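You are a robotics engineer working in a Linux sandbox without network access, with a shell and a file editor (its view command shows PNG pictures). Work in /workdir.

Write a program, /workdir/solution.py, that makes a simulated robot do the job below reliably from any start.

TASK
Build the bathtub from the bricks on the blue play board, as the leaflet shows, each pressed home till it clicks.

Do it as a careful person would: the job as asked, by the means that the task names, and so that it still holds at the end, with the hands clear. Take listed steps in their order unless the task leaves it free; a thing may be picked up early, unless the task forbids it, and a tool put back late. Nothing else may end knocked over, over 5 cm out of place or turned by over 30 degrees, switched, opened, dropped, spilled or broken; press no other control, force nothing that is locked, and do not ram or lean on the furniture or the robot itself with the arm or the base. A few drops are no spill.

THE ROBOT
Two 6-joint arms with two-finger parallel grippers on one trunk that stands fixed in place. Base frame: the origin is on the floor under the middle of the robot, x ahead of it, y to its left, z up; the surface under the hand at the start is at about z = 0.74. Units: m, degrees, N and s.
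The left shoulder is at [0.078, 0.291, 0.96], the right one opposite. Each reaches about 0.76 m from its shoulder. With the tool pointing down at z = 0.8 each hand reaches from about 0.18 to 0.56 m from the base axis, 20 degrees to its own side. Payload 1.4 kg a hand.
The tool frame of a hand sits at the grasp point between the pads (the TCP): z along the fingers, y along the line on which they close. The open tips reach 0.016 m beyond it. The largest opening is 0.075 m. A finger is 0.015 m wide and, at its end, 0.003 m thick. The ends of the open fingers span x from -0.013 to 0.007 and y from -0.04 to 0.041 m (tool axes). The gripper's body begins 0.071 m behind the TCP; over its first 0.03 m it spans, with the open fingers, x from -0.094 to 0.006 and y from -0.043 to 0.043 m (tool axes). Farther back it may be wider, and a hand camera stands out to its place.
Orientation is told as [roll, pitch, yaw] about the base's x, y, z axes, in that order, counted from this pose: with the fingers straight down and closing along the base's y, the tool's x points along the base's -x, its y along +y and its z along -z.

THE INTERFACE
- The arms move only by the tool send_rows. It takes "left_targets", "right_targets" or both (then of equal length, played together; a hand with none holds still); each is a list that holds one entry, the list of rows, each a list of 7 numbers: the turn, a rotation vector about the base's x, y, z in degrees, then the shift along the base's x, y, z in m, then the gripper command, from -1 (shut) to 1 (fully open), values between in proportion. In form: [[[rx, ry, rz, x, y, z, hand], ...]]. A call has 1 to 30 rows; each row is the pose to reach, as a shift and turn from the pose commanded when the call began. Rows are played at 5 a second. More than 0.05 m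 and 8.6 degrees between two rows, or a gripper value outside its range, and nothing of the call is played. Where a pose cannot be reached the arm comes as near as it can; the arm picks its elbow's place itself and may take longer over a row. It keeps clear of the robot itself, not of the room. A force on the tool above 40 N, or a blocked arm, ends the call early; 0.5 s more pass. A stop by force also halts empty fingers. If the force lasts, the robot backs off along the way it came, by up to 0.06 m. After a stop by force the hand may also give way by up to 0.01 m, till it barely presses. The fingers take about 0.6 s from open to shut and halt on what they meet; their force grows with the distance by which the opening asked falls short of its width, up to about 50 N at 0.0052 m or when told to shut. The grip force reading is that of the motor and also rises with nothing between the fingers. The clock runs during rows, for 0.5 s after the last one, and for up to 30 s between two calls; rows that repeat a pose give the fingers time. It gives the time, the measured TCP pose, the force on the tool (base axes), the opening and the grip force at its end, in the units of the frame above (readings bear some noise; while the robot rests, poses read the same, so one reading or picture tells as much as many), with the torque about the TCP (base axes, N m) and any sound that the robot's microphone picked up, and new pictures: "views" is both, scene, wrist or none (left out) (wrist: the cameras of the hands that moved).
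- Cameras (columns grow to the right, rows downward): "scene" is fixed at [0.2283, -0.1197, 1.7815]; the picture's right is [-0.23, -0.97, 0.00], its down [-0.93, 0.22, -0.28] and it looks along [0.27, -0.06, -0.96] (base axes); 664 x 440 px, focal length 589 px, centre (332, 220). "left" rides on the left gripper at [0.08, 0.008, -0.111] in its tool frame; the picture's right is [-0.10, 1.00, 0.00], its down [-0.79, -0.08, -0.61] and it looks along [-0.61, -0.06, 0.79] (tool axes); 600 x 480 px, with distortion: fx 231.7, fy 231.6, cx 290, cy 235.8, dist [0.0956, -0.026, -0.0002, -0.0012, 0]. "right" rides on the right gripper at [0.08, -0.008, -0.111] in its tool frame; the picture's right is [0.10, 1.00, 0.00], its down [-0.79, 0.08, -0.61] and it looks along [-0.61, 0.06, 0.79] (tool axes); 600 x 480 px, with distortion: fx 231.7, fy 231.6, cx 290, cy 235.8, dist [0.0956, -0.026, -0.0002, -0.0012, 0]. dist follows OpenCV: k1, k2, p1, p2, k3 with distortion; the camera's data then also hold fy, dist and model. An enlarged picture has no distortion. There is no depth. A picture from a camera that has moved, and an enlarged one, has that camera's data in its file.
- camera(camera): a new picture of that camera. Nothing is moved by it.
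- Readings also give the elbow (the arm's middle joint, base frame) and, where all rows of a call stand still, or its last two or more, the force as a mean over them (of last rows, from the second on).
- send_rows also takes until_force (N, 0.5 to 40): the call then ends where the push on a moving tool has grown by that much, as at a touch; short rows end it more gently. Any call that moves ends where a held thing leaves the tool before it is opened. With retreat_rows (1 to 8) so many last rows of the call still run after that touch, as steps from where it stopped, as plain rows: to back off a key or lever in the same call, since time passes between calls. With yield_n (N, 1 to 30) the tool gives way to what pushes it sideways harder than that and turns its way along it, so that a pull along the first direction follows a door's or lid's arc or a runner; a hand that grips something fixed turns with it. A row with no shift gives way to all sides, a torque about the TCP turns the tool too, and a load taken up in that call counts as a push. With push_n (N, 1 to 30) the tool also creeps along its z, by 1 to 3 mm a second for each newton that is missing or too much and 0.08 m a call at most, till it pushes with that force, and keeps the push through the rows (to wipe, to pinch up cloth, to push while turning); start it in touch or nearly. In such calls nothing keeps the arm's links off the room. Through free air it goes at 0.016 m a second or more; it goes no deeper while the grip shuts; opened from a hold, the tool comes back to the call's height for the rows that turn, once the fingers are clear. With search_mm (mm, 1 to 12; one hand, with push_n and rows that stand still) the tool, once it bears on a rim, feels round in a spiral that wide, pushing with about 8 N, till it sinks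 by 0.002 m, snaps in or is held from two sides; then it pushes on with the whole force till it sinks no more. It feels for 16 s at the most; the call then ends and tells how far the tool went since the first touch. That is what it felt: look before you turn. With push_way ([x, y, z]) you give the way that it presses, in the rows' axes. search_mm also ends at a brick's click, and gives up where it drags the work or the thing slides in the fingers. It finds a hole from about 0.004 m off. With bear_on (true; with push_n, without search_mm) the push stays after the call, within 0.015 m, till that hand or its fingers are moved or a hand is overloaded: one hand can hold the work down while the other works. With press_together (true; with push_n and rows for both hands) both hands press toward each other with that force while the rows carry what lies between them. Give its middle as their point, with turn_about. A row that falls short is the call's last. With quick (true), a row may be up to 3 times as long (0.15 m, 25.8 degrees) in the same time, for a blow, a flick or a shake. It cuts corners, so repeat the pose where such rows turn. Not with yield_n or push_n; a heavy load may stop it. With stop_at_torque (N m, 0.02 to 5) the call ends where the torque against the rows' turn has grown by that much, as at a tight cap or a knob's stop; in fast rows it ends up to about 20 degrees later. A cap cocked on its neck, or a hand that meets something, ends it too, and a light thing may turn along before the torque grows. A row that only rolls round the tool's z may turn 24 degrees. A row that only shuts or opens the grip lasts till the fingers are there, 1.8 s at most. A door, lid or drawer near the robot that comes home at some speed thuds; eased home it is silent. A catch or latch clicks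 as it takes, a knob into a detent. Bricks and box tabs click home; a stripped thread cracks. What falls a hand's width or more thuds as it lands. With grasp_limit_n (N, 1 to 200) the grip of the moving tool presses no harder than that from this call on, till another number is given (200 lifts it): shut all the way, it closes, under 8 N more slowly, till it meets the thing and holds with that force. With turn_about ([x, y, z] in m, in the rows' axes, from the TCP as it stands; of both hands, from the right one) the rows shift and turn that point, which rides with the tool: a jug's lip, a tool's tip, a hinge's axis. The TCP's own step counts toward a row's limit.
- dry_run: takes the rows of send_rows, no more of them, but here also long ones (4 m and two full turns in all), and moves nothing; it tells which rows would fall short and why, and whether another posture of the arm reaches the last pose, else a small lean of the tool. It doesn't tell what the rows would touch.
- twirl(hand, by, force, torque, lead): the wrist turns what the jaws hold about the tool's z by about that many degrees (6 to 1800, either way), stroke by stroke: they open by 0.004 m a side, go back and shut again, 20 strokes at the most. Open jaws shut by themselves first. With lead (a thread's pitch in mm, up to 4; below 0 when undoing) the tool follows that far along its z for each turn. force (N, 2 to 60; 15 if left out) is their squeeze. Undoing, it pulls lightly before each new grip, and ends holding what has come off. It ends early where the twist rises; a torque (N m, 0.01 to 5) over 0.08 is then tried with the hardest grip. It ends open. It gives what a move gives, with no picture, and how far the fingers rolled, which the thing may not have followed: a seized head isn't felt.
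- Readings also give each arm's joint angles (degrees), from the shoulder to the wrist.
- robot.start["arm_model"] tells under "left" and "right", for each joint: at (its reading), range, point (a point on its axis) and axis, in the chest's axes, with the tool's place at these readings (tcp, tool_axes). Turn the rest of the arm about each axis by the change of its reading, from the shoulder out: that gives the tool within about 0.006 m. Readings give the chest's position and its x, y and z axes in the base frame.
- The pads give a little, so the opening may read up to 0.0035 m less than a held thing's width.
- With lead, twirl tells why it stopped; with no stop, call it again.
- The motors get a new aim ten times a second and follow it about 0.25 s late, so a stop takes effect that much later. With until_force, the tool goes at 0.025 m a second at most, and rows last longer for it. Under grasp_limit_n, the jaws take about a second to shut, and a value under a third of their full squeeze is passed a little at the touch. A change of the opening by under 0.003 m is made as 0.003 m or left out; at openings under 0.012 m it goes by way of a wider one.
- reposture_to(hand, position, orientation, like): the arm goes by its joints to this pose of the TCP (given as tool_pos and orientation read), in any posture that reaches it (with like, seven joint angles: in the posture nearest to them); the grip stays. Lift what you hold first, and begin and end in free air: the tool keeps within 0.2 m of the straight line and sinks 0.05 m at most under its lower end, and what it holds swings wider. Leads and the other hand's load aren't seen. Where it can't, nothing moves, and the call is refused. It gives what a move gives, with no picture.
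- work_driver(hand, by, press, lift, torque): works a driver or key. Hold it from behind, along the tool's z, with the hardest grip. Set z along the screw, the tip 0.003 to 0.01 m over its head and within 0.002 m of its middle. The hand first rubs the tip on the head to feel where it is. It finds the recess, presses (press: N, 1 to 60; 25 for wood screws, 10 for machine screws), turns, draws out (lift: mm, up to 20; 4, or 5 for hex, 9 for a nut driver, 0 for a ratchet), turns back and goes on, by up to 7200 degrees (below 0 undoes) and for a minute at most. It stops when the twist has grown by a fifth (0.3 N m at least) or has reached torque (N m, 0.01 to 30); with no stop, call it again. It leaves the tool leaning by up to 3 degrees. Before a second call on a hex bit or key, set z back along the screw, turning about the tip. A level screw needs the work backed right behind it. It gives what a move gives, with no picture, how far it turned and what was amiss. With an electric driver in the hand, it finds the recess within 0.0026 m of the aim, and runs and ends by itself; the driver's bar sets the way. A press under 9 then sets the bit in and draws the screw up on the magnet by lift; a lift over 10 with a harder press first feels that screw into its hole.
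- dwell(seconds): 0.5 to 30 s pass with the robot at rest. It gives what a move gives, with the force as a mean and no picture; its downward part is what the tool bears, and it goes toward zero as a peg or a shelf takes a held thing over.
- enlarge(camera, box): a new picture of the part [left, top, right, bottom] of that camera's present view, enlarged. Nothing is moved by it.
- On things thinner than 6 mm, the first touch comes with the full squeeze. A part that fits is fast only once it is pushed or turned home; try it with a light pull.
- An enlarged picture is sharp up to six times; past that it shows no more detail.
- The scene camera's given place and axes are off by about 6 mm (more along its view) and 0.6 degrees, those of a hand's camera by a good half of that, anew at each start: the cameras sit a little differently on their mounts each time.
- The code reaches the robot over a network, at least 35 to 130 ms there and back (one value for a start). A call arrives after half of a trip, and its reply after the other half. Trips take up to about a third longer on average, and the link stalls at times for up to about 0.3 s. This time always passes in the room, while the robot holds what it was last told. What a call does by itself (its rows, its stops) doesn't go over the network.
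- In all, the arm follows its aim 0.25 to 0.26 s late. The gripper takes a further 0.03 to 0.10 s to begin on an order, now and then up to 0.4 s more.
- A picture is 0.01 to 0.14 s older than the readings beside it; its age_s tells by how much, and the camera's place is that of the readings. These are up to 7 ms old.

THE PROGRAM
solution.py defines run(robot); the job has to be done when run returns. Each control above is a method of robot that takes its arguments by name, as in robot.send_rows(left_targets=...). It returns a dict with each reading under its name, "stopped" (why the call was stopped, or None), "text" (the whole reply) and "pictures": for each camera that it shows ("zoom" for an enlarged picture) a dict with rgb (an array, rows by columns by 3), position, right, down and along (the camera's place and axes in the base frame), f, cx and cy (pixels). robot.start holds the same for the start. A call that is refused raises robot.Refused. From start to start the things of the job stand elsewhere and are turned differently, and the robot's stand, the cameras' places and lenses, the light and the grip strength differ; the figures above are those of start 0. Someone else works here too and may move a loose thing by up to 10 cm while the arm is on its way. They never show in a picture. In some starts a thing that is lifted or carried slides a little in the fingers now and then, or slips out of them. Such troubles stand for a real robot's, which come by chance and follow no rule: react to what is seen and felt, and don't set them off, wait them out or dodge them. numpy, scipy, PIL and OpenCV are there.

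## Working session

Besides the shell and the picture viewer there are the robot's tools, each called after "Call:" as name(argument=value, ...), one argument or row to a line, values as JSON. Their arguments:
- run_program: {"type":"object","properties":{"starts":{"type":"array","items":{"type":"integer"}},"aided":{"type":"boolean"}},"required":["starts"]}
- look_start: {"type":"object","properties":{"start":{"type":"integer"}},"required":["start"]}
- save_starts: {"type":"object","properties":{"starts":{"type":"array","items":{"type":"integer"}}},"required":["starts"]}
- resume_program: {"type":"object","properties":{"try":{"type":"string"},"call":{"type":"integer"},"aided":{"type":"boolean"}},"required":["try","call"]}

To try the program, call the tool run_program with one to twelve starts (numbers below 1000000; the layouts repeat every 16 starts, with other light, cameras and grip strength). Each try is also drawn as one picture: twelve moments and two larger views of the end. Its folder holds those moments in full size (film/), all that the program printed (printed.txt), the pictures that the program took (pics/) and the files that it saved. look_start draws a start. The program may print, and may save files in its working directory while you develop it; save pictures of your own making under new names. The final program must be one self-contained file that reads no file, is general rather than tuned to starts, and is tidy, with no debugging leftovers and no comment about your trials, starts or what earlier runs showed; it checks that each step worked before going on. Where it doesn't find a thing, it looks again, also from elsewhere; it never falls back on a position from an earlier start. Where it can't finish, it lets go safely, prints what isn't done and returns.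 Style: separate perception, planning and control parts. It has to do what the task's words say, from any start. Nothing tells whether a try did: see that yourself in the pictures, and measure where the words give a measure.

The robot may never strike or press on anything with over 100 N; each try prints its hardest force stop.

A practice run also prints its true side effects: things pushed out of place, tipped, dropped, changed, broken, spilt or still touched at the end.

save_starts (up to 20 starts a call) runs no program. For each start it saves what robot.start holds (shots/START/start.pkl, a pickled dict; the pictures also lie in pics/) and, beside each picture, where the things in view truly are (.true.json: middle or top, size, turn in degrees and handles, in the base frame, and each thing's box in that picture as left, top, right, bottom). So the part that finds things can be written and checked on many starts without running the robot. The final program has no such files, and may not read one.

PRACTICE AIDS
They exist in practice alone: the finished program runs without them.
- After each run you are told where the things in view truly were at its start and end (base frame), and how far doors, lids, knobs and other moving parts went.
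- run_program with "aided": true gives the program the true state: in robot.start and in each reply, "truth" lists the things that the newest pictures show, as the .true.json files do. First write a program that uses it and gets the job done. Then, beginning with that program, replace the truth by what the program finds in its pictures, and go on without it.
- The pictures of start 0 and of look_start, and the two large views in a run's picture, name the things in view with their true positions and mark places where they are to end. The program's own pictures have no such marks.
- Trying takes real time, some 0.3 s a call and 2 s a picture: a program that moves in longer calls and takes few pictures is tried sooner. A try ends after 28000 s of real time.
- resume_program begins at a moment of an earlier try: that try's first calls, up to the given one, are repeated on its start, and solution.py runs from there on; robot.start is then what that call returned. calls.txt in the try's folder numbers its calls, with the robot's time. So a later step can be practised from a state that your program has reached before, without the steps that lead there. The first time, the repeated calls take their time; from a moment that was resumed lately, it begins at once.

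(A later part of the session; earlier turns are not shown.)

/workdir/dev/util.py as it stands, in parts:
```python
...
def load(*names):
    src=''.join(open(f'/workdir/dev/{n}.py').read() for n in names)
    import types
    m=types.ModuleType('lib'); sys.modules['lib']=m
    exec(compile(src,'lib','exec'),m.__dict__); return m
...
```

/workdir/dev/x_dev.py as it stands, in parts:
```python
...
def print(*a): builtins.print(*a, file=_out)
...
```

```bash
cd /workdir/dev; cat g3_survey.py
```

```text
# =============================================================================
# Perception: finding bricks and the board from above
# =============================================================================

SCALE = 2.0
STUD_LEVEL = BOARD + 17
VIEW_LIMITS = np.array([310, 200])


@cache
def model_of(kind):
    return Model([(kind, pose())], 1.5 if kind.studs_x < 6 else 2.0, 16 if len(kind.studs) < 10 else 12)


@cache
def tub_model(count):
    """The base with the first so many bricks of the leaflet on it."""
    return Model([(BASE, pose())] + [(step.kind, step.place) for step in LEAFLET[:count]])


@dataclass(eq=False)
class Part:
    """A brick, or the base with all that is built on it, somewhere in the room."""

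    kind: Kind
    place: np.ndarray
    model: Model
    evidence: float = 0.0
    level: bool = False
    fresh: bool = False
    view: object = None

    @property
    def middle(self):
        return apply(self.place, [0, 0, self.kind.height / 2])

    @property
    def tilt(self):
        return angle_between(self.place[:3, 2], Z)

    @property
    def outline(self):
        return cv2.convexHull(apply(self.place, self.kind.corners)[:, :2].astype(np.float32))

    def overlaps(self, other):
        if self.kind == other.kind and norm(self.middle - other.middle) < 24:
            return True
        shared = cv2.intersectConvexConvex(self.outline, other.outline)[0]
        return shared > 0.3 * min(cv2.contourArea(self.outline), cv2.contourArea(other.outline))


def top_view(tiles, camera):
    """Join pictures from one camera pose into one that looks straight down from there."""
    f = SCALE * (camera[2, 3] - STUD_LEVEL)
    axes = turn(heading(camera[:3, 0]) * Z) @ np.diag([1.0, -1, -1])
    to_view = axes.T @ camera[:3, :3]
    rays = np.vstack([tile.ray(np.array([[0, 0], [0, 1], [1, 0], [1, 1]]) * tile.size) for tile in tiles]) @ to_view.T
    corners = np.clip(f * rays[:, :2] / np.maximum(rays[:, 2:], 0.05), -VIEW_LIMITS * SCALE, VIEW_LIMITS * SCALE)
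    origin, size = corners.min(0), tuple(np.ptp(corners, axis=0).astype(int))
    lens = np.array([[f, 0, -origin[0]], [0, f, -origin[1]], [0, 0, 1]])
    canvas, covered = np.zeros((*size[::-1], 3), np.float32), np.zeros(size[::-1], bool)
    for tile in tiles:
        warp = lens @ to_view @ np.linalg.inv([[tile.f, 0, tile.centre[0]], [0, tile.f, tile.centre[1]], [0, 0, 1]])
        colours = cv2.warpPerspective(tile.rgb, warp, size, flags=cv2.INTER_CUBIC, borderMode=cv2.BORDER_REPLICATE)
        valid = cv2.warpPerspective(1 - tile.blocked, warp, size, flags=cv2.INTER_NEAREST) > 0
        shared = valid & covered
        gain = canvas[shared].mean(0) / colours[shared].mean(0) if shared.sum() > 200 else 1.0
        canvas[valid & ~covered] = (colours * gain)[valid & ~covered]
        covered |= valid
    view = Picture(np.clip(canvas, 0, 255).astype(np.uint8), f, -origin, pose(axes, camera[:3, 3]))
    view.blocked = cv2.dilate((~covered).astype(np.uint8), np.ones((7, 7), np.uint8))
    return view


def on_level(view, pixels, height):
    """The points of the room that show at these pixels, if they lie at this height."""
    rays = view.ray(pixels) @ view.camera[:3, :3].T
    return view.camera[:3, 3] + rays * (height - view.camera[2, 3]) / rays[..., 2:]


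def hue(colour):
    colour = np.asarray(colour, float) + 4
    return colour / colour.sum(-1, keepdims=True)


def find_studs(view):
    """Pixels and colours of the studs in a top view: a dark hole inside a round rim."""
    log = np.log(view.smooth)
    gx, gy = cv2.Sobel(log, cv2.CV_32F, 1, 0, scale=1 / 8), cv2.Sobel(log, cv2.CV_32F, 0, 1, scale=1 / 8)
    mean = np.ones((1, 3), np.float32) / 3
    xx, yy, xy, gx, gy = [cv2.transform(v, mean) for v in (gx * gx, gy * gy, gx * gy, gx, gy)]
    weight = ((view.blocked == 0) / (xx + yy + 0.02 ** 2)).astype(np.float32)
    y, x = np.mgrid[-13:14, -13:14] / SCALE
    angle, score = np.arctan2(y, x), 0
    for field, radius, pattern in ((0.7 * gx * weight ** 0.5, HOLE_RADIUS, np.cos(angle)),
                                   (0.7 * gy * weight ** 0.5, HOLE_RADIUS, np.sin(angle)),
                                   (0.3 * (xx - yy) * weight, STUD_RADIUS, np.cos(2 * angle)),
                                   (0.6 * xy * weight, STUD_RADIUS, np.sin(2 * angle))):
        ring = np.exp(-0.5 * ((np.hypot(x, y) - radius) / 0.35) ** 2)
        score = score + cv2.filter2D(field, -1, (ring * pattern / ring.sum()).astype(np.float32))
    rows, columns = np.nonzero((score >= cv2.dilate(score, np.ones((29, 29), np.uint8))) & (score > 0.57))
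    return np.c_[columns, rows].astype(float), cv2.blur(view.rgb, (13, 13))[rows, columns]


def stud_grids(pixels, colours):
    """Studs of one colour on a common grid, each group as their numbers and their cells."""
    points, hues = pixels / SCALE, hue(colours)
    alike = np.linalg.norm(hues[:, None] - hues, axis=2) < 0.1
    misfit = np.abs(np.linalg.norm(points[:, None] - points, axis=2) - PITCH) + 99 * ~alike
    grids = []
    for first, second in sorted(zip(*np.nonzero(np.triu(misfit < 2.5))), key=misfit.__getitem__):
        if any(first in cells and second in cells for cells in grids):
            continue
        along = points[second] - points[first]
        axes = np.array([along, PITCH * unit(along[::-1] * [1, -1])])
        cells, queue = {first: np.zeros(2, int)}, [first]
        for stud in queue:
            for move in ((1, 0), (-1, 0), (0, 1), (0, -1), (2, 0), (-2, 0)):
                miss = np.linalg.norm(points - points[stud] - move @ axes, axis=1) + 99 * ~alike[stud]
                if miss.min() < 2.5 and miss.argmin() not in cells:
                    cells[miss.argmin()] = cells[stud] + move
                    queue.append(miss.argmin())
        grids.append(cells)
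    grids += [{i: np.zeros(2, int)} for i in range(len(points)) if not any(i in cells for cells in grids)]
    return [(list(cells), np.array(list(cells.values()))) for cells in grids]


def grid_places(view, kind, model, pixels, cells):
    """Level poses of a brick that explain a grid of studs and leave no stud in plain view unfound."""
    top = kind.height + STUD_HEIGHT
    points = on_level(view, pixels, BOARD + top)[:, :2] @ [1, 1j]
    studs = kind.studs + top * Z
    for quarter in range(4 if len(model.members) > 1 else 2 if kind.symmetry == 180 else 1):
        grid = PITCH * (cells @ [1, 1j]) * 1j ** quarter
        grid -= grid.real.min() + 1j * grid.imag.min()
        yaw = np.angle(np.vdot(grid - grid.mean(), points - points.mean()))
        for corner in studs[:, :2] @ [1, 1j]:
            own = grid + corner
            if own.real.max() < kind.half[0] and own.imag.max() < kind.half[1]:
                origin = points.mean() - own.mean() * np.exp(1j * yaw)
                place = pose(turn(np.degrees(yaw) * Z), (origin.real, origin.imag, BOARD))
                shown = view.usable(view.project(apply(inverse(view.camera) @ place, studs)), 10)
                shown &= ~model.hides(studs, apply(inverse(place), view.camera[:3, 3]))
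                if len(cells) >= max(0.72 * shown.sum(), 0.5 * min(len(studs), 24)):
                    yield place


def fit_part(view, kind, model, place, level=False):
    """Fit a part near a pose in the room; its evidence is the share of its edges that the picture shows."""
    back = inverse(view.camera)
    shifts, turns = ((20, 20, 0.3), (0.2, 0.2, 20)) if level else ((20, 20, 6), (6, 6, 20))
    fit = refine(view, model, back @ place, (8, 6, 4, 4, 3, 2, 2), prior=belief(back @ place, back[:3, :3], shifts, turns))
    evidence = fit.support.sum() / len(model.seen_from(inverse(fit.place)[:3, 3]))
    return Part(kind, view.camera @ fit.place, model, evidence, level, True, view), fit


def find_upright(view, built):
    """All bricks of a top view that show their studs, each with its fit."""
    pixels, colours = find_studs(view)
    found = {}
    for members, cells in stud_grids(pixels, colours):
        colour = np.median(hue(colours[members]), axis=0)
        for kind in KINDS:
            if norm(colour - hue(COLOURS[kind.colour])) < 0.14:
                model = tub_model(built) if kind == BASE else model_of(kind)
                for place in grid_places(view, kind, model, pixels[members], cells):
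                    part, fit = fit_part(view, kind, model, place)
                    if fit.score < 0.78 and kind != BASE:
                        top = shift(*apply(place, kind.height * Z))
                        leaning = top @ spin(Y, -16) @ inverse(top) @ place
                        part, fit = max((part, fit), fit_part(view, kind, model, leaning), key=lambda f: f[1].score)
                    if fit.score > 0.6 and part.evidence > (0.25 if kind == BASE else 0.5):
                        found[part] = fit
    return {part: found[part] for part in without_doubles(found)}


def cover(view, parts):
    """A mask of the pixels that these parts take up."""
    mask = np.zeros_like(view.blocked)
    for part in parts:
        for kind, place in part.model.members:
            corners = kind.corners + np.sign(kind.corners - Z) * [1.5, 1.5, 0] + (kind.corners * Z > 0) * STUD_HEIGHT
            pixels = view.project(apply(inverse(view.camera) @ part.place @ place, corners))
            cv2.fillConvexPoly(mask, cv2.convexHull(np.clip(pixels, -1e4, 1e4).round().astype(np.int32)), 1)
    return mask


def has_colour(view, part):
    colours = view.smooth[(cover(view, [part]) > view.blocked)] - 14
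    errors = np.linalg.norm(hue(colours) - hue(COLOURS[part.kind.colour]), axis=1)
    return len(colours) > 0 and np.percentile(errors, 30) < 0.11


def find_toppled(view, kind, known, board):
    """Bricks of a kind that lie on a side or on their studs, away from the known parts."""
    masked = Picture(view.rgb, view.f, view.centre, view.camera)
    masked.blocked = view.blocked | cover(view, known)
    back, model, guesses = inverse(view.camera), model_of(kind), []
    attitudes = [spin(X, 180)] + [spin(X, 90), spin(Y, 90)][:(kind.height == BRICK) + (kind.studs_x == 2 * kind.studs_y)]
    middle = on_level(view, view.size / 2, TABLE)
    for attitude in attitudes:
        for yaw in np.arange(0, 360, min(15, 180 / kind.half[0])):
            place = set_on(spin(Z, yaw) @ attitude, kind, (*middle[:2], (TABLE + BOARD) / 2))
            rows = model.seen_from(apply(inverse(place), middle + 5000 * Z))
            upper = apply(place, rows[:, :3])[:, 2] > apply(place, model.centre)[2] - 3
            rows = rows[upper & (np.abs(rows[:, 3:6] @ place[2, :3]) < 0.5)]
            table = slide(masked, rows[::1 + len(rows) // 120], back @ place, view.size.max() / 2, 4)
            guesses += [(value, view.camera @ moved_in_view(view, model, back @ place, pixels))
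                        for value, pixels in peaks(table, 2, 4)]
    found = []
    for _, place in sorted(guesses, key=lambda guess: -guess[0])[:12]:
        for level in (False, True):
            part = Part(kind, place, model)
            part, _ = fit_part(masked, kind, model, settled(part, board, view.camera[:3, 3]), level)
            place = part.place
        if part.evidence > 0.55 and has_colour(masked, part):
            found.append(part)
    return without_doubles(found)


def set_on(place, kind, spot):
    """The pose with this orientation that has the brick's middle over a spot and its lowest point on it."""
    points = np.vstack([kind.corners, kind.studs + (kind.height + STUD_HEIGHT) * Z]) @ place[:3, :3].T
    return pose(place[:3, :3], np.asarray(spot) - np.r_[points[:8, :2].mean(0), points[:, 2].min()])


def up_axis(place):
    """The axis of a brick's own frame that points most nearly upward."""
    index = np.abs(place[2, :3]).argmax()
    return np.eye(3)[index] * np.sign(place[2, index])


def settled(part, board, eye):
    """A part's pose, set level on the ground along the line of sight."""
    place = part.place
    if part.kind.round and abs(place[2, 2]) < 0.7:
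        place = place @ spin(Z, heading(place[2, :2]) - 90)
    place = pose(turn_onto(place[:3, :3] @ up_axis(place), Z) @ place[:3, :3])
    ground = float(board.ground(part.middle))
    height = Part(part.kind, set_on(place, part.kind, ground * Z), part.model).middle[2]
    middle = eye + (part.middle - eye) * (height - eye[2]) / (part.middle[2] - eye[2])
    return set_on(place, part.kind, (*middle[:2], ground))


def grounded(view, part, board):
    """The part level on its ground, unless the view plainly shows it leaning."""
    place = settled(part, board, view.camera[:3, 3])
    level, _ = fit_part(view, part.kind, part.model, place, level=True)
    if level.evidence > part.evidence - 0.03 or part.tilt < 2.5:
        level.place = settled(level, board, view.camera[:3, 3])
        return level
    rise = TABLE - apply(part.place, part.kind.corners)[:, 2].min()
    if rise > -6:
        sight = part.middle - view.camera[:3, 3]
        part.place = shift(*sight * rise / sight[2]) @ part.place
    return part


def without_doubles(parts):
    kept = []
    for part in sorted(parts, key=lambda p: (p.kind != BASE, -p.evidence - 0.3 * p.fresh)):
        if not any(part.overlaps(other) for other in kept):
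            kept.append(part)
    return kept


def levelling(sightings, pivot, spreads):
    """The rise and the tilt about the pivot that set parts level on their ground.

    A sighting is a pose, its information matrix in the room's axes, and the height of its ground."""
    terms = []
    for place, information, ground in sightings:
        spread = 4 * np.linalg.inv(information + 1e-3 * np.eye(6))[2:5, 2:5] + np.diag([0.3, 0.1, 0.1]) ** 2
        x, y = np.radians(place[:2, 3] - pivot[:2])
        terms.append((np.array([[1, y, -x], [0, 1, 0], [0, 0, 1]]), np.linalg.inv(spread),
                      np.r_[ground - place[2, 3], turn_of(turn_onto(place[:3, 2], Z))[:2]]))
    change = np.zeros(3)
    for width in (30, 15, 8, 4, 3, 3):
        matrix, pull = np.diag(np.asarray(spreads, float) ** -2), np.zeros(3)
        for jacobian, weight, miss in terms:
            rest = miss - jacobian @ change
            weight = weight / (1 + rest @ weight @ rest / width ** 2)
            matrix, pull = matrix + jacobian.T @ weight @ jacobian, pull + jacobian.T @ weight @ miss
        change = np.linalg.solve(matrix, pull)
    return shift(*pivot + change[0] * Z) @ pose(turn([*change[1:], 0])) @ shift(*-pivot)


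def in_room_axes(information, camera):
    axes = np.kron(np.eye(2), camera[:3, :3])
    return axes @ information @ axes.T


@dataclass
class Board:
    """The play board: its front and back edges as lines x(y), and its ends."""

    front: np.ndarray
    back: np.ndarray
    ends: tuple

    def ground(self, points):
        x, y = np.asarray(points)[..., 0], np.asarray(points)[..., 1]
        inside = (x > np.polyval(self.front, y)) & (x < np.polyval(self.back, y))
        return np.where(inside & (y > self.ends[0]) & (y < self.ends[1]), BOARD, TABLE)


def board_rim(view, parts):
    """Points of the room where the blue board meets the table, each with its outward direction."""
    free = (view.blocked | cv2.dilate(cover(view, parts), np.ones((9, 9), np.uint8))) == 0
    smooth = cv2.blur(view.smooth, (5, 5))
    blueness = np.log(smooth[..., 2] / smooth[..., 0])
    neutral = blueness[free & (np.abs(blueness) < 0.25)]
    blue = free & (blueness > (np.median(neutral) if len(neutral) else 0) + 0.24)
    blue = cv2.morphologyEx(blue.astype(np.uint8), cv2.MORPH_OPEN, np.ones((21, 21), np.uint8))
    table = cv2.morphologyEx((free & (blue == 0)).astype(np.uint8), cv2.MORPH_OPEN, np.ones((15, 15), np.uint8))
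    rows, columns = np.nonzero(blue & cv2.dilate(table, np.ones((3, 3), np.uint8)))
    soft = cv2.blur(table.astype(np.float32) - blue, (15, 15))
    outward = unit(np.c_[cv2.Sobel(soft, -1, 1, 0)[rows, columns], cv2.Sobel(soft, -1, 0, 1)[rows, columns]])
    return np.c_[on_level(view, np.c_[columns, rows], BOARD)[:, :2], outward @ view.camera[:2, :2].T]


def find_board(rims):
    rim = np.vstack(rims)
    lines = []
    for side in (-1, 1):
        points = rim[side * rim[:, 2] > 0.95]
        if len(points) < 200:
            return None
        line = np.array([0, np.median(points[:, 0])])
        for width in (25, 10):
            near = points[np.abs(points[:, 0] - np.polyval(line, points[:, 1])) < width]
            line = np.polyfit(near[:, 1], near[:, 0], 1)
        lines.append((line, near[:, 1]))
    return Board(lines[0][0], lines[1][0], tuple(np.percentile(np.r_[lines[0][1], lines[1][1]], (0.5, 99.5))))


def track(picture, model, place, reach, prior, screens=(), turns=(0,)):
    """Find a model within reach (mm) of a pose in the camera's frame, also turned about the room's upright."""
    centre, upright = apply(place, model.centre), picture.camera[2, :3]
    pixels = reach * picture.f / centre[2]
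    step = 2 if pixels < 40 else 4
    guesses = []
    for angle in turns:
        guess = shift(*centre) @ spin(upright, angle) @ shift(*-centre) @ place
        rows = visible_edges(picture, model, guess, screens)
        rows = rows[::1 + len(rows) // 700]
        table = slide(picture, rows, guess, pixels, step, np.where(rows[:, 6] == OUTLINE, 2.0, 1.0))
        guesses += [(value, moved_in_view(picture, model, guess, offset))
                    for value, offset in peaks(table, 3, step)]
    guesses.sort(key=lambda guess: -guess[0])
    best = None
    for _, guess in guesses[:5]:
        fit = refine(picture, model, guess, (10, 7, 5, 4, 3, 2, 2), screens, (guess, prior[1]))
        if best is None or fit.score > best.score:
            best = fit
        if best.score > 0.8 or reach < 7 and best.score > 0.6:
            break
    return best
```

```bash
cd /workdir/runs/024_start7; ls | head -20; sed -n 1,200p out.txt | cut -c1-200
```

```text
calls.txt
d006_sight.jpg
d007_sight.jpg
d008_sight.jpg
d009_held.jpg
d010_sight.jpg
d011_sight.jpg
d012_sight.jpg
d013_sight.jpg
d014_sight.jpg
d015_sight.jpg
d016_sight.jpg
d017_sight.jpg
d018_held.jpg
d019_sight.jpg
d020_held.jpg
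d021_sight.jpg
d022_held.jpg
d023_sight.jpg
d024_held.jpg
[1] view br4:93 wh6:92 bl1:92 ye8:91 re1:88 gr2:87 wh16:80 pi4:55
[2] view gr60:54 wh6:93 wh16:93 ye8:93 pi4:90 gr2:85 bl1:83 br4:71
[3] view gr60:93 ye8:92 pi4:89 bl6:86 wh16:74 gr2:55
[4] view gr60:31 wh6:87 bl6:86 wh16:85 pu2:83 gr4:83 wh4:81 gr2:77
[5] view pu2:89 bl6:88 gr2:81 gr4:80 gr2:80
survey Board(front=array([  0.  , 439.33]), back=array([  0.01, 669.38]), ends=(np.float64(-576.6153768202894), np.float64(232.15770121654415))) missing []
== call 37 cpu 8
PICK green 6x10 plate right at [ 574.89 -158.66  750.2 ] tilt 0 studs tool z [ 0.  0. -1.] t 38.8
[6]  sight green 6x10 plate score 0.89 moved [7.87 1.19 0.  ] yaw -0.1 E [ 0.    0.   -2.87  0.07  3.29  0.01]
[7]  sight green 6x10 plate score 0.88 moved [ 1.04 -1.1   0.  ] yaw -0.2 E [ 0.    0.   -2.59  0.31  3.06  0.01]
  mouth [-0.06 -0.22 -8.02]
[8]  sight green 6x10 plate score 0.87 moved [1.2  2.14 0.  ] yaw 0.2 E [ 0.    0.   -2.52  0.3   3.23  0.01]
  at [-1.29 -0.87 -1.11]
  shut w 56.2 of 57.3 56.7
[9]  held score 0.86 [ 1.32  0.09  1.12 -0.    0.16 -0.18] w 56.2
DOWN green 6x10 plate [-0.82 -1.87 -2.68  0.    0.61 -0.22] t 66.4
== call 52 cpu 11
PICK yellow 2x4 brick right at [484.6  -51.89 756.6 ] tilt 0  tool z [-0. -0. -1.] t 69.3
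[10]  sight yellow 2x4 brick score 0.82 moved [-0.27  5.45  0.  ] yaw -3.0 E [ 0.    0.   -0.9  -1.03  3.68 -0.02]
[11]  sight yellow 2x4 brick score 0.85 moved [ 0.9 -0.6  0. ] yaw -0.4 E [ 0.    0.   -0.85  0.22  2.98  0.01]
  mouth [  2.43  -0.41 -16.7 ]
[12]  sight yellow 2x4 brick score 0.81 moved [-1.15  1.67  0.  ] yaw 0.3 E [ 0.    0.   -0.61  0.54  2.94  0.02]
  at [ 2.14 -3.42  2.35]
[13]  sight yellow 2x4 brick score 0.81 moved [-0.33  0.12  0.  ] yaw 0.1 E [ 0.    0.   -0.95  0.21  3.08  0.01]
  at [ 1.21 -2.27  3.2 ]
[14]  sight yellow 2x4 brick score 0.79 moved [ 0.67 -0.01  0.  ] yaw -0.0 E [ 0.    0.   -1.86  0.11  3.2   0.01]
  at [ 2.98 -1.26  4.13]
[15]  sight yellow 2x4 brick score 0.82 moved [ 1.12 -1.09 -0.  ] yaw -0.3 E [ 0.    0.   -1.69  0.06  3.24  0.  ]
  at [-1.65  1.16 -2.96]
[16]  sight yellow 2x4 brick score 0.81 moved [-0.85 -0.33  0.  ] yaw 0.1 E [ 0.    0.   -0.66  0.01  3.09  0.  ]
  at [0.35 0.72 0.44]
  shut w 30.7 of 31.4 56.7
SET yellow 2x4 brick
[17]  sight green 6x10 plate score 0.88 moved [-0.61  0.39  0.  ] yaw -0.2 E [ 0.    0.   -0.17  0.17  2.97  0.01]
[18]  held score 0.73 [-0.07  0.03 -0.85  0.14  0.16 -0.06] w 30.7
 gauge [-2.06 -2.69 14.38 -0.24  0.73  0.33] t 84.3
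[19]  sight green 6x10 plate score 0.88 moved [-0.56  1.91  0.  ] yaw 0.1 E [0.   0.   0.67 0.09 2.95 0.01]
[20]  held score 0.75 [-0.12 -0.08 -0.81  0.35  0.03  0.06] w 30.7
 gauge [ 0.07 -1.66  9.06 -0.21 -0.08 -0.5 ] t 85.6
[21]  sight green 6x10 plate score 0.88 moved [-0.05  0.91  0.  ] yaw 0.1 E [0.   0.   0.68 0.07 3.   0.  ]
[22]  held score 0.76 [-0.05  0.02 -0.95  0.17 -0.03 -0.11] w 30.7
 gauge [-0.68 -0.87  4.41  0.3   0.03  0.13] t 87.1
[23]  sight green 6x10 plate score 0.89 moved [-0.08 -1.84  0.  ] yaw -0.2 E [0.   0.   0.94 0.15 2.82 0.01]
[24]  held score 0.77 [-0.09 -0.02 -0.9   0.21  0.03 -0.02] w 30.7
 gauge [ 0.28  1.44  4.69  0.93 -0.08 -0.03] t 88.9
[25]  sight green 6x10 plate score 0.88 moved [0.06 0.9  0.  ] yaw 0.1 E [0.   0.   1.13 0.13 2.93 0.01]
[26]  held score 0.77 [-0.15 -0.   -0.86  0.22 -0.16 -0.04] w 30.7
 gauge [-1.45 -0.61  4.48  0.36  0.07  0.  ] t 90.8
[27]  sight green 6x10 plate score 0.89 moved [-0.81 -0.18  0.  ] yaw 0.0 E [0.   0.   0.96 0.1  2.69 0.01]
[28]  held score 0.77 [-0.16 -0.02 -0.91  0.24 -0.18  0.02] w 30.7
 gauge [ 0.81  0.38  4.68  0.59 -0.44 -0.06] t 92.7
[29]  sight green 6x10 plate score 0.88 moved [0.83 0.2  0.  ] yaw -0.0 E [0.   0.   1.   0.15 2.91 0.01]
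[30]  held score 0.76 [-0.15  0.01 -0.91  0.2  -0.29 -0.07] w 30.7
 gauge [-1.2  -0.16  4.45  0.5  -0.04  0.02] t 94.6
[31]  sight green 6x10 plate score 0.88 moved [ 0.38 -0.02 -0.  ] yaw 0.0 E [0.   0.   0.45 0.19 2.98 0.01]
[32]  held score 0.77 [-0.22 -0.05 -0.87  0.24 -0.35  0.06] w 30.7
 gauge [ 1.34  0.08  4.77  0.48 -0.64 -0.11] t 96.4
[33]  sight green 6x10 plate score 0.89 moved [-0.57 -0.97  0.  ] yaw -0.1 E [0.   0.   0.93 0.18 2.83 0.01]
[34]  held score 0.77 [-0.24 -0.02 -0.92  0.17 -0.5   0.01] w 30.7
 gauge [-1.79  0.33  4.55  0.71 -0.05  0.08] t 98.3
[35]  sight green 6x10 plate score 0.88 moved [-0.21  0.93  0.  ] yaw 0.1 E [0.   0.   0.97 0.14 2.84 0.01]
[36]  held score 0.77 [-0.16  0.   -0.94  0.16 -0.38 -0.05] w 30.7
 gauge [ 0.81 -0.27  4.76  0.43 -0.44  0.05] t 100.2
[37]  sight green 6x10 plate score 0.88 moved [0.42 0.05 0.  ] yaw 0.0 E [0.   0.   0.71 0.17 2.91 0.01]
[38]  held score 0.77 [-0.17 -0.02 -0.91  0.23 -0.37  0.01] w 30.7
 gauge [-0.13  0.89  4.65  0.71 -0.14 -0.02] t 102.1
[39]  sight green 6x10 plate score 0.89 moved [-0.49 -0.3  -0.  ] yaw -0.1 E [0.   0.   0.36 0.19 2.93 0.01]
[40]  held score 0.77 [-0.24  0.01 -0.92  0.13 -0.45 -0.04] w 30.7
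 gauge [-0.13  0.03  3.51  0.48 -0.1   0.17] t 104.0
press 27 [1.8, 1.4, 23.4] [-0.21, 0.17, 0.04] dq [ 0.   0.8  0.5 -1.2  0.2  0. ] bend [ 0.    8.43  4.12 -4.13  2.36 -0.16] click
[41]  sight green 6x10 plate score 0.88 moved [-1.55 -0.54 -0.  ] yaw 0.0 E [ 0.    0.   -0.46  0.11  2.51  0.01]
[42]  held score 0.77 [ 0.07 -0.03 -1.17  0.22 -0.02 -0.05] w 30.7
 gauge [-0.37 -0.01  0.56  0.39  0.1   0.18] t 107.3
DONE 1 t 111.5 call 98
== call 98 cpu 13
PICK yellow 2x4 brick left at [632.17 209.   756.6 ] tilt 0  tool z [ 0.34  0.01 -0.94] t 22.6
[43]  sight yellow 2x4 brick score 0.86 moved [  6.07 -10.94   0.  ] yaw -0.1 E [ 0.    0.   -0.79  1.07  0.51  0.01]
== call 101 cpu 14
PICK yellow 2x4 brick left at [638.24 198.06 756.6 ] tilt 0  tool z [ 0.42  0.01 -0.91] t 119.0
[44]  sight yellow 2x4 brick score 0.84 moved [-0.47 -1.54  0.  ] yaw -0.1 E [ 0.    0.   -1.91  1.3   0.48  0.01]
[45]  sight yellow 2x4 brick score 0.86 moved [-0.04  1.61  0.  ] yaw 0.1 E [ 0.    0.   -1.23  1.33  0.34  0.01]
  mouth [ -1.76  -0.5  -19.44]
[46]  sight yellow 2x4 brick score 0.85 moved [0.49 1.83 0.  ] yaw 0.1 E [ 0.    0.   -1.48  1.38  0.4   0.01]
  at [ 0.45 -0.64 -0.34]
  shut w 62.7 of 63.4 57.4
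[47]  held score 0.84 [-0.63 -0.11  0.43  0.1  -0.31 -0.11] w 62.7
DOWN yellow 2x4 brick [ 1.77  0.43  0.42 -0.13 -0.23  0.19] t 134.0
== call 115 cpu 15
PICK yellow 2x4 brick right at [381.01 -51.16 749.6 ] tilt 0  tool z [-0.  0. -1.] t 115.6
[48]  sight yellow 2x4 brick score 0.87 moved [-3.33 14.44  0.  ] yaw -3.1 E [ 0.    0.   -0.38  0.32  3.19  0.01]
[49]  sight yellow 2x4 brick score 0.83 moved [-1.34  1.05  0.  ] yaw -0.0 E [0.   0.   0.02 0.37 3.25 0.01]
  mouth [  1.14  -1.68 -19.99]
[50]  sight yellow 2x4 brick score 0.81 moved [0.33 0.25 0.  ] yaw -0.0 E [ 0.    0.   -0.01 -0.04  3.19  0.  ]
  at [1.51 0.67 1.09]
  shut w 30.7 of 31.4 57.1
SET yellow 2x4 brick
[51]  sight green 6x10 plate score 0.87 moved [ 2.26 -3.87 -0.  ] yaw -0.2 E [0.   0.   0.99 0.15 2.8  0.01]
[52]  held score 0.73 [-1.23  0.12 -1.82 -0.31 -0.29 -0.08] w 30.7
 gauge [-4.    5.18 35.02  0.74 -0.51  0.17] t 156.2
[53]  sight green 6x10 plate score 0.86 moved [0.21 0.12 0.  ] yaw 0.1 E [0.   0.   1.16 0.3  2.94 0.01]
[54]  held score 0.76 [-1.16  0.04 -2.   -0.21 -0.41 -0.05] w 30.7
 gauge [ 1.22  0.09 10.15 -0.09 -0.23  0.05] t 158.0
[55]  sight green 6x10 plate score 0.86 moved [-0.23  1.2  -0.  ] yaw 0.1 E [0.   0.   1.07 0.12 3.02 0.  ]
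[56]  held score 0.77 [-1.13  0.08 -2.01 -0.23 -0.39 -0.09] w 30.7
 gauge [-0.26 -0.01  3.84 -0.11  0.07  0.09] t 159.7
press 27 [1.8, -0.9, 22.6] [0.09, 0.13, 0.06] dq [ 0.1  1.1  0.1 -0.8  0.2  0. ] bend [ 0.    8.06  3.96 -4.42  1.12 -0.02] click
[57]  sight green 6x10 plate score 0.86 moved [-0.18 -0.37 -0.  ] yaw -0.0 E [0.   0.   0.22 0.19 2.94 0.01]
[58]  held score 0.76 [-0.98  0.11 -2.23 -0.28 -0.25 -0.13] w 30.7
 gauge [-0.44  0.04  0.51 -0.09  0.23  0.15] t 163.0
DONE 2 t 167.7 call 136
== call 136 cpu 16
PICK white 2x8 plate right at [ 456.98 -357.07  750.2 ] tilt 0  tool z [-0.  0. -1.] t 167.7
[59]  sight white 2x8 plate score 0.91 moved [ 5.08 -7.25  0.  ] yaw -0.2 E [ 0.    0.   -2.06  0.47  3.05  0.01]
[60]  sight white 2x8 plate score 0.90 moved [-0.43 -0.48  0.  ] yaw 0.1 E [ 0.    0.   -0.75  0.68  3.04  0.02]
  mouth [ -0.05  -0.57 -21.01]
[61]  sight white 2x8 plate score 0.87 moved [0.28 1.5  0.  ] yaw 0.1 E [0.   0.   0.02 0.76 2.43 0.02]
  at [-0.05 -0.9  -0.71]
  shut w 30.7 of 31.4 57.1
SET white 2x8 plate
[62]  sight green 6x10 plate score 0.82 moved [-2.7   3.06 -0.  ] yaw 0.1 E [ 0.    0.   -0.73 -0.    3.41  0.  ]
[63]  held score 0.76 [ 0.15  0.14  0.72 -0.16  0.21 -0.02] w 30.7
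 gauge [ 0.57 -3.32 14.3  -0.93  1.27 -0.03] t 187.6
[64]  sight green 6x10 plate score 0.81 moved [ 0.51  0.61 -0.  ] yaw -0.1 E [ 0.    0.   -2.18  0.07  3.39  0.  ]
[65]  held score 0.80 [ 0.17  0.11  0.77 -0.23  0.15  0.03] w 30.7
 gauge [-3.41 -0.57  5.07 -0.08  1.08 -0.04] t 188.9
[66]  sight green 6x10 plate score 0.83 moved [ 1.38 -0.18  0.  ] yaw -0.0 E [ 0.    0.   -2.23  0.09  3.47  0.  ]
[67]  held score 0.79 [ 0.16  0.11  0.69 -0.22  0.32  0.03] w 30.7
 gauge [-0.04 -0.26  4.07 -0.24 -0.23  0.11] t 190.5
press 27 [0.4, -0.1, 22.1] [0.04, 0.01, -0.02] dq [ 0.   0.7  0.5 -0.6 -0.7  0.1] bend [ 0.    8.48  4.56  0.16 -6.24  0.43] None
[68]  sight green 6x10 plate score 0.82 moved [-1.08 -0.14  0.  ] yaw -0.0 E [ 0.    0.   -1.61  0.03  3.23  0.  ]
[69]  held score 0.79 [ 0.15  0.12  0.73 -0.1   0.26  0.03] w 30.7
 gauge [-0.03 -0.2   2.94 -0.12 -0.48  0.12] t 193.8
[70]  sight green 6x10 plate score 0.83 moved [1.12 0.24 0.  ] yaw -0.1 E [ 0.    0.   -1.11  0.01  3.36  0.  ]
[71]  held score 0.80 [ 0.17  0.09  0.68 -0.16  0.56  0.03] w 30.7
 gauge [-0.05 -0.2   2.94 -0.18 -0.49  0.12] t 195.8
press 27 [2.6, 0.9, 22.5] [0.08, 0.07, -0.01] dq [ 0.1  0.6  0.5 -0.4 -0.6  0.1] bend [ 0.    8.49  4.56  0.31 -6.1   0.44] None
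[72]  sight green 6x10 plate score 0.83 moved [-0.3  -0.11  0.  ] yaw 0.0 E [ 0.    0.   -1.49  0.06  3.29  0.  ]
[73]  held score 0.79 [ 0.2   0.13  0.7  -0.12  0.55  0.02] w 30.7
 gauge [-0.04 -0.21  2.9  -0.1  -0.58  0.12] t 199.1
[74]  sight green 6x10 plate score 0.82 moved [1.12 0.79 0.  ] yaw 0.0 E [ 0.    0.   -1.41  0.11  3.4   0.  ]
[75]  held score 0.80 [ 0.22  0.12  0.69 -0.13  0.78  0.03] w 30.7
 gauge [-0.03 -0.24  2.94 -0.12 -0.7   0.1 ] t 200.9
press 27 [0.5, 0.5, 23.0] [0.06, -0.01, 0.01] dq [ 0.1  0.5  0.7 -0.5 -0.7  0.1] bend [ 0.    8.51  4.58  0.51 -6.05  0.47] None
[76]  sight green 6x10 plate score 0.82 moved [-0.77  0.01 -0.  ] yaw -0.0 E [ 0.    0.   -1.77  0.01  3.25  0.  ]
[77]  held score 0.79 [ 0.19  0.1   0.65 -0.06  0.75  0.01] w 30.7
 gauge [-0.01 -0.21  2.85 -0.05 -0.91  0.12] t 204.3
[78]  sight green 6x10 plate score 0.82 moved [ 0.5   1.77 -0.  ] yaw -0.1 E [ 0.    0.   -1.3   0.01  3.35  0.  ]
[79]  held score 0.80 [ 0.22  0.1   0.66 -0.2   1.04  0.02] w 30.7
 gauge [-0.03 -0.19  2.77 -0.08 -0.88  0.14] t 206.2
press 27 [-0.4, -0.2, 21.9] [0.08, 0.02, 0.02] dq [ 0.1  0.7  0.2 -0.2 -0.6  0. ] bend [ 0.    8.51  4.6   0.71 -5.9   0.48] None
[80]  sight green 6x10 plate score 0.82 moved [0.15 0.05 0.  ] yaw 0.0 E [ 0.    0.   -1.69 -0.01  3.35  0.  ]
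[81]  held score 0.80 [ 0.23  0.1   0.67 -0.11  1.03  0.02] w 30.7
 gauge [-0.03 -0.19  2.79 -0.08 -0.98  0.12] t 209.5
[82]  sight green 6x10 plate score 0.83 moved [0.54 0.69 0.  ] yaw -0.2 E [ 0.    0.   -1.58  0.09  3.39  0.  ]
[83]  held score 0.80 [ 0.27  0.11  0.62 -0.16  1.25  0.01] w 30.7
 gauge [-0.03 -0.22  2.84 -0.02 -1.1   0.13] t 211.4
press 27 [1.0, 0.5, 23.5] [0.07, 0.0, 0.06] dq [ 0.   0.7  0.4 -0.2 -0.7  0.1] bend [ 0.    8.53  4.63  0.89 -5.84  0.51] None
[84]  sight green 6x10 plate score 0.82 moved [-0.03  0.91 -0.  ] yaw 0.0 E [ 0.    0.   -2.37  0.05  3.46  0.  ]
[85]  held score 0.79 [ 0.23  0.09  0.61 -0.09  1.27  0.03] w 30.7
 gauge [-0.01 -0.22  2.82 -0.06 -1.2   0.1 ] t 214.7
[86]  sight green 6x10 plate score 0.82 moved [-0.47  0.12  0.  ] yaw 0.0 E [ 0.    0.   -1.2   0.05  3.2   0.  ]
[87]  held score 0.80 [ 0.25  0.08  0.61 -0.09  1.35  0.02] w 30.7
 gauge [-0.   -0.22  2.79 -0.05 -1.23  0.1 ] t 216.7
press 27 [1.7, 0.3, 23.4] [0.05, -0.01, 0.02] dq [ 0.   0.7  0.3 -0.3 -0.7  0.1] bend [ 0.    8.53  4.62  0.82 -5.79  0.49] None
[88]  sight green 6x10 plate score 0.83 moved [ 0.   -0.54  0.  ] yaw -0.1 E [ 0.    0.   -1.96 -0.05  3.23  0.  ]
[89]  held score 0.80 [ 0.24  0.11  0.64 -0.2   1.33  0.03] w 30.7
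 gauge [-0.04 -0.19  2.7  -0.05 -1.08  0.1 ] t 220.0
[90]  sight green 6x10 plate score 0.81 moved [0.43 1.47 0.  ] yaw -0.1 E [ 0.    0.   -1.11  0.02  3.27  0.  ]
[91]  held score 0.79 [ 0.3   0.08  0.58 -0.03  1.62  0.01] w 30.7
 gauge [ 0.01 -0.22  2.74 -0.07 -1.43  0.12] t 221.9
press 27 [1.7, -0.4, 21.5] [0.07, -0.02, 0.04] dq [ 0.   0.6  0.3 -0.1 -0.7  0. ] bend [ 0.    8.54  4.64  1.01 -5.69  0.52] None
[92]  sight green 6x10 plate score 0.82 moved [-0.14  0.21  0.  ] yaw 0.1 E [ 0.    0.   -1.82 -0.04  3.22  0.  ]
[93]  held score 0.80 [ 0.28  0.1   0.6  -0.08  1.63  0.02] w 30.7
 gauge [-0.   -0.22  2.72 -0.05 -1.41  0.1 ] t 225.3
[94]  sight green 6x10 plate score 0.83 moved [0.57 0.08 0.  ] yaw -0.1 E [ 0.    0.   -0.99 -0.02  3.23  0.  ]
[95]  held score 0.80 [ 0.27  0.1   0.61 -0.14  1.87  0.02] w 30.7
 gauge [-0.03 -0.22  2.67 -0.05 -1.35  0.1 ] t 227.2
press 27 [2.3, 0.8, 24.0] [0.07, 0.03, 0.02] dq [ 0.1  0.6  0.4 -0.3 -0.6  0.1] bend [ 0.    8.55  4.65  1.09 -5.54  0.51] None
[96]  sight green 6x10 plate score 0.81 moved [-0.64 -0.24  0.  ] yaw 0.0 E [ 0.    0.   -1.4   0.05  2.98  0.  ]
[97]  held score 0.80 [ 0.29  0.11  0.62 -0.11  1.86  0.02] w 30.7
 gauge [-0.03 -0.22  2.63  0.03 -1.42  0.08] t 230.6
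[98]  sight green 6x10 plate score 0.82 moved [1.32 1.76 0.  ] yaw -0.0 E [ 0.    0.   -1.74 -0.    3.3   0.  ]
[99]  held score 0.80 [ 0.3   0.09  0.57 -0.03  2.06  0.01] w 30.7
 gauge [-0.01 -0.25  2.68 -0.04 -1.64  0.09] t 232.6
press 27 [0.6, -0.4, 23.2] [0.04, 0.0, 0.03] dq [ 0.1  0.7  0.5 -0.2 -0.6  0.1] bend [ 0.    8.57  4.68  1.29 -5.49  0.54] None
[100]  sight green 6x10 plate score 0.82 moved [-0.89  0.46 -0.  ] yaw 0.1 E [ 0.    0.   -2.2   0.04  3.16  0.  ]
[101]  held score 0.80 [ 0.32  0.09  0.56 -0.07  2.05  0.02] w 30.7
 gauge [-0.02 -0.23  2.58  0.02 -1.61  0.08] t 235.9
[102]  sight green 6x10 plate score 0.83 moved [ 0.37 -0.01  0.  ] yaw -0.1 E [ 0.    0.   -1.04  0.02  3.25  0.  ]
[103]  held score 0.81 [ 0.32  0.08  0.53 -0.03  2.24  0.02] w 30.7
 gauge [ 0.   -0.23  2.49 -0.   -1.6   0.09] t 237.8
press 27 [1.5, 0.2, 24.6] [0.08, 0.01, 0.04] dq [ 0.   0.7  0.2 -0.1 -0.6  0.1] bend [ 0.    8.57  4.67  1.29 -5.39  0.53] None
[104]  sight green 6x10 plate score 0.82 moved [0.35 0.97 0.  ] yaw 0.1 E [ 0.    0.   -2.61  0.01  3.34  0.  ]
[105]  held score 0.80 [ 0.31  0.1   0.58 -0.05  2.2   0.02] w 30.7
 gauge [-0.02 -0.21  2.45  0.04 -1.58  0.09] t 241.2
[106]  sight green 6x10 plate score 0.82 moved [0.16 0.58 0.  ] yaw -0.2 E [ 0.    0.   -8.42 -0.54  1.64 -0.01]
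[107]  held score 0.81 [ 0.31  0.09  0.59 -0.06  2.28  0.03] w 30.7
 gauge [ 0.   -0.21  2.46 -0.02 -1.62  0.08] t 244.3
[108]  sight green 6x10 plate score 0.83 moved [0.27 0.57 0.  ] yaw -0.2 E [ 0.    0.   -7.7  -1.18  0.29 -0.03]
[109]  held score 0.78 [ 0.32  0.11  0.56 -0.09  2.31  0.02] w 30.7
```

```bash
cd /workdir/runs/024_start7; sed -n 130,150p calls.txt | cut -c1-220; ls -la --time-style=full-iso pics | head -12; ls -la --time-style=full-iso d*.jpg | awk '{print $7,$9}' | cut -c1-8,19- | paste - - - - | head -40
```

```text
130 159.8 s enlarge
131 161.8 s send_rows
132 163.0 s send_rows
133 163.1 s enlarge
134 164.1 s send_rows
135 165.8 s send_rows
136 167.7 s send_rows
137 172.2 s send_rows
138 172.3 s enlarge
139 173.7 s send_rows
140 173.8 s enlarge
141 175.5 s send_rows
142 175.6 s enlarge
143 177.2 s send_rows
144 178.8 s send_rows
145 185.5 s send_rows
146 187.6 s send_rows
147 187.7 s enlarge
148 188.9 s send_rows
149 189.1 s enlarge
150 190.5 s send_rows
total 31668
drwxr-xr-x 2 agent agent  12288 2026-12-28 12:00:35.290110467 +0000 .
drwxr-xr-x 4 agent agent   4096 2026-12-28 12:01:35.794623356 +0000 ..
-rw-r--r-- 1 agent agent    279 1970-01-01 00:00:00.000000000 +0000 000_left.json
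-rw-r--r-- 1 agent agent 307074 1970-01-01 00:00:00.000000000 +0000 000_left.png
-rw-r--r-- 1 agent agent    276 1970-01-01 00:00:00.000000000 +0000 000_right.json
-rw-r--r-- 1 agent agent 349028 1970-01-01 00:00:00.000000000 +0000 000_right.png
-rw-r--r-- 1 agent agent    193 1970-01-01 00:00:00.000000000 +0000 000_scene.json
-rw-r--r-- 1 agent agent 390340 1970-01-01 00:00:00.000000000 +0000 000_scene.png
-rw-r--r-- 1 agent agent    202 1970-01-01 00:00:00.000000000 +0000 005_zoom.json
-rw-r--r-- 1 agent agent 293762 1970-01-01 00:00:00.000000000 +0000 005_zoom.png
-rw-r--r-- 1 agent agent    201 1970-01-01 00:00:00.000000000 +0000 007_zoom.json
11:40:40 d006_sight.jpg	11:40:44 d007_sight.jpg	11:40:55 d008_sight.jpg	11:41:23 d009_held.jpg
11:42:11 d010_sight.jpg	11:42:14 d011_sight.jpg	11:42:17 d012_sight.jpg	11:42:20 d013_sight.jpg
11:42:23 d014_sight.jpg	11:42:27 d015_sight.jpg	11:42:29 d016_sight.jpg	11:42:58 d017_sight.jpg
11:42:58 d018_held.jpg	11:43:02 d019_sight.jpg	11:43:02 d020_held.jpg	11:43:13 d021_sight.jpg
11:43:13 d022_held.jpg	11:43:29 d023_sight.jpg	11:43:29 d024_held.jpg	11:43:45 d025_sight.jpg
11:43:45 d026_held.jpg	11:44:03 d027_sight.jpg	11:44:03 d028_held.jpg	11:44:18 d029_sight.jpg
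11:44:18 d030_held.jpg	11:44:32 d031_sight.jpg	11:44:32 d032_held.jpg	11:44:47 d033_sight.jpg
11:44:47 d034_held.jpg	11:45:02 d035_sight.jpg	11:45:02 d036_held.jpg	11:45:15 d037_sight.jpg
11:45:15 d038_held.jpg	11:45:31 d039_sight.jpg	11:45:31 d040_held.jpg	11:46:12 d041_sight.jpg
11:46:12 d042_held.jpg	11:46:31 d043_sight.jpg	11:46:35 d044_sight.jpg	11:46:38 d045_sight.jpg
11:46:41 d046_sight.jpg	11:46:55 d047_held.jpg	11:47:18 d048_sight.jpg	11:47:22 d049_sight.jpg
11:47:25 d050_sight.jpg	11:47:42 d051_sight.jpg	11:47:42 d052_held.jpg	11:47:47 d053_sight.jpg
11:47:47 d054_held.jpg	11:47:58 d055_sight.jpg	11:47:58 d056_held.jpg	11:48:42 d057_sight.jpg
11:48:42 d058_held.jpg	11:49:11 d059_sight.jpg	11:49:14 d060_sight.jpg	11:49:24 d061_sight.jpg
11:50:11 d062_sight.jpg	11:50:11 d063_held.jpg	11:50:16 d064_sight.jpg	11:50:16 d065_held.jpg
11:50:27 d066_sight.jpg	11:50:27 d067_held.jpg	11:51:07 d068_sight.jpg	11:51:07 d069_held.jpg
11:51:25 d070_sight.jpg	11:51:25 d071_held.jpg	11:52:08 d072_sight.jpg	11:52:08 d073_held.jpg
11:52:25 d074_sight.jpg	11:52:25 d075_held.jpg	11:53:03 d076_sight.jpg	11:53:03 d077_held.jpg
11:53:17 d078_sight.jpg	11:53:17 d079_held.jpg	11:53:51 d080_sight.jpg	11:53:51 d081_held.jpg
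11:54:05 d082_sight.jpg	11:54:05 d083_held.jpg	11:54:40 d084_sight.jpg	11:54:40 d085_held.jpg
11:54:55 d086_sight.jpg	11:54:55 d087_held.jpg	11:55:28 d088_sight.jpg	11:55:28 d089_held.jpg
11:55:43 d090_sight.jpg	11:55:43 d091_held.jpg	11:56:17 d092_sight.jpg	11:56:17 d093_held.jpg
11:56:31 d094_sight.jpg	11:56:31 d095_held.jpg	11:57:09 d096_sight.jpg	11:57:09 d097_held.jpg
11:57:24 d098_sight.jpg	11:57:24 d099_held.jpg	11:57:59 d100_sight.jpg	11:57:59 d101_held.jpg
11:58:14 d102_sight.jpg	11:58:14 d103_held.jpg	11:58:49 d104_sight.jpg	11:58:49 d105_held.jpg
11:59:11 d106_sight.jpg	11:59:11 d107_held.jpg	11:59:17 d108_sight.jpg	11:59:17 d109_held.jpg
11:59:46 d110_sight.jpg	11:59:47 d111_held.jpg	11:59:57 d112_sight.jpg	11:59:57 d113_held.jpg
12:00:06 d114_sight.jpg	12:00:06 d115_held.jpg	12:00:35 d116_sight.jpg	
```

```bash
cd /workdir/runs/024_start7; python -c "
import pickle,numpy as np
L=pickle.load(open('log.pkl','rb'))
t=0
for i,(n,kw,r) in enumerate(L):
    if n=='send_rows':
        rows=list(kw.values())[0][0]
        d=r['time']-t
        if d>0.2*len(rows)+1.3: print(i+1,len(rows),'%.1f'%d, r['text'][:160].replace('\n',' | '))
    t=r['time']
print(L[130][2]['text'])
print(L[144][1])
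"; sed -n 1,6p calls.txt; cat printed.txt | head
```

```text
1 2.3 s send_rows
2 7.3 s send_rows
3 8.3 s send_rows
4 8.5 s enlarge
5 10.1 s send_rows
6 10.2 s enlargeTraceback (most recent call last):
  File "<string>", line 10, in <module>
    t=r['time']
      ~^^^^^^^^
KeyError: 'time'
```

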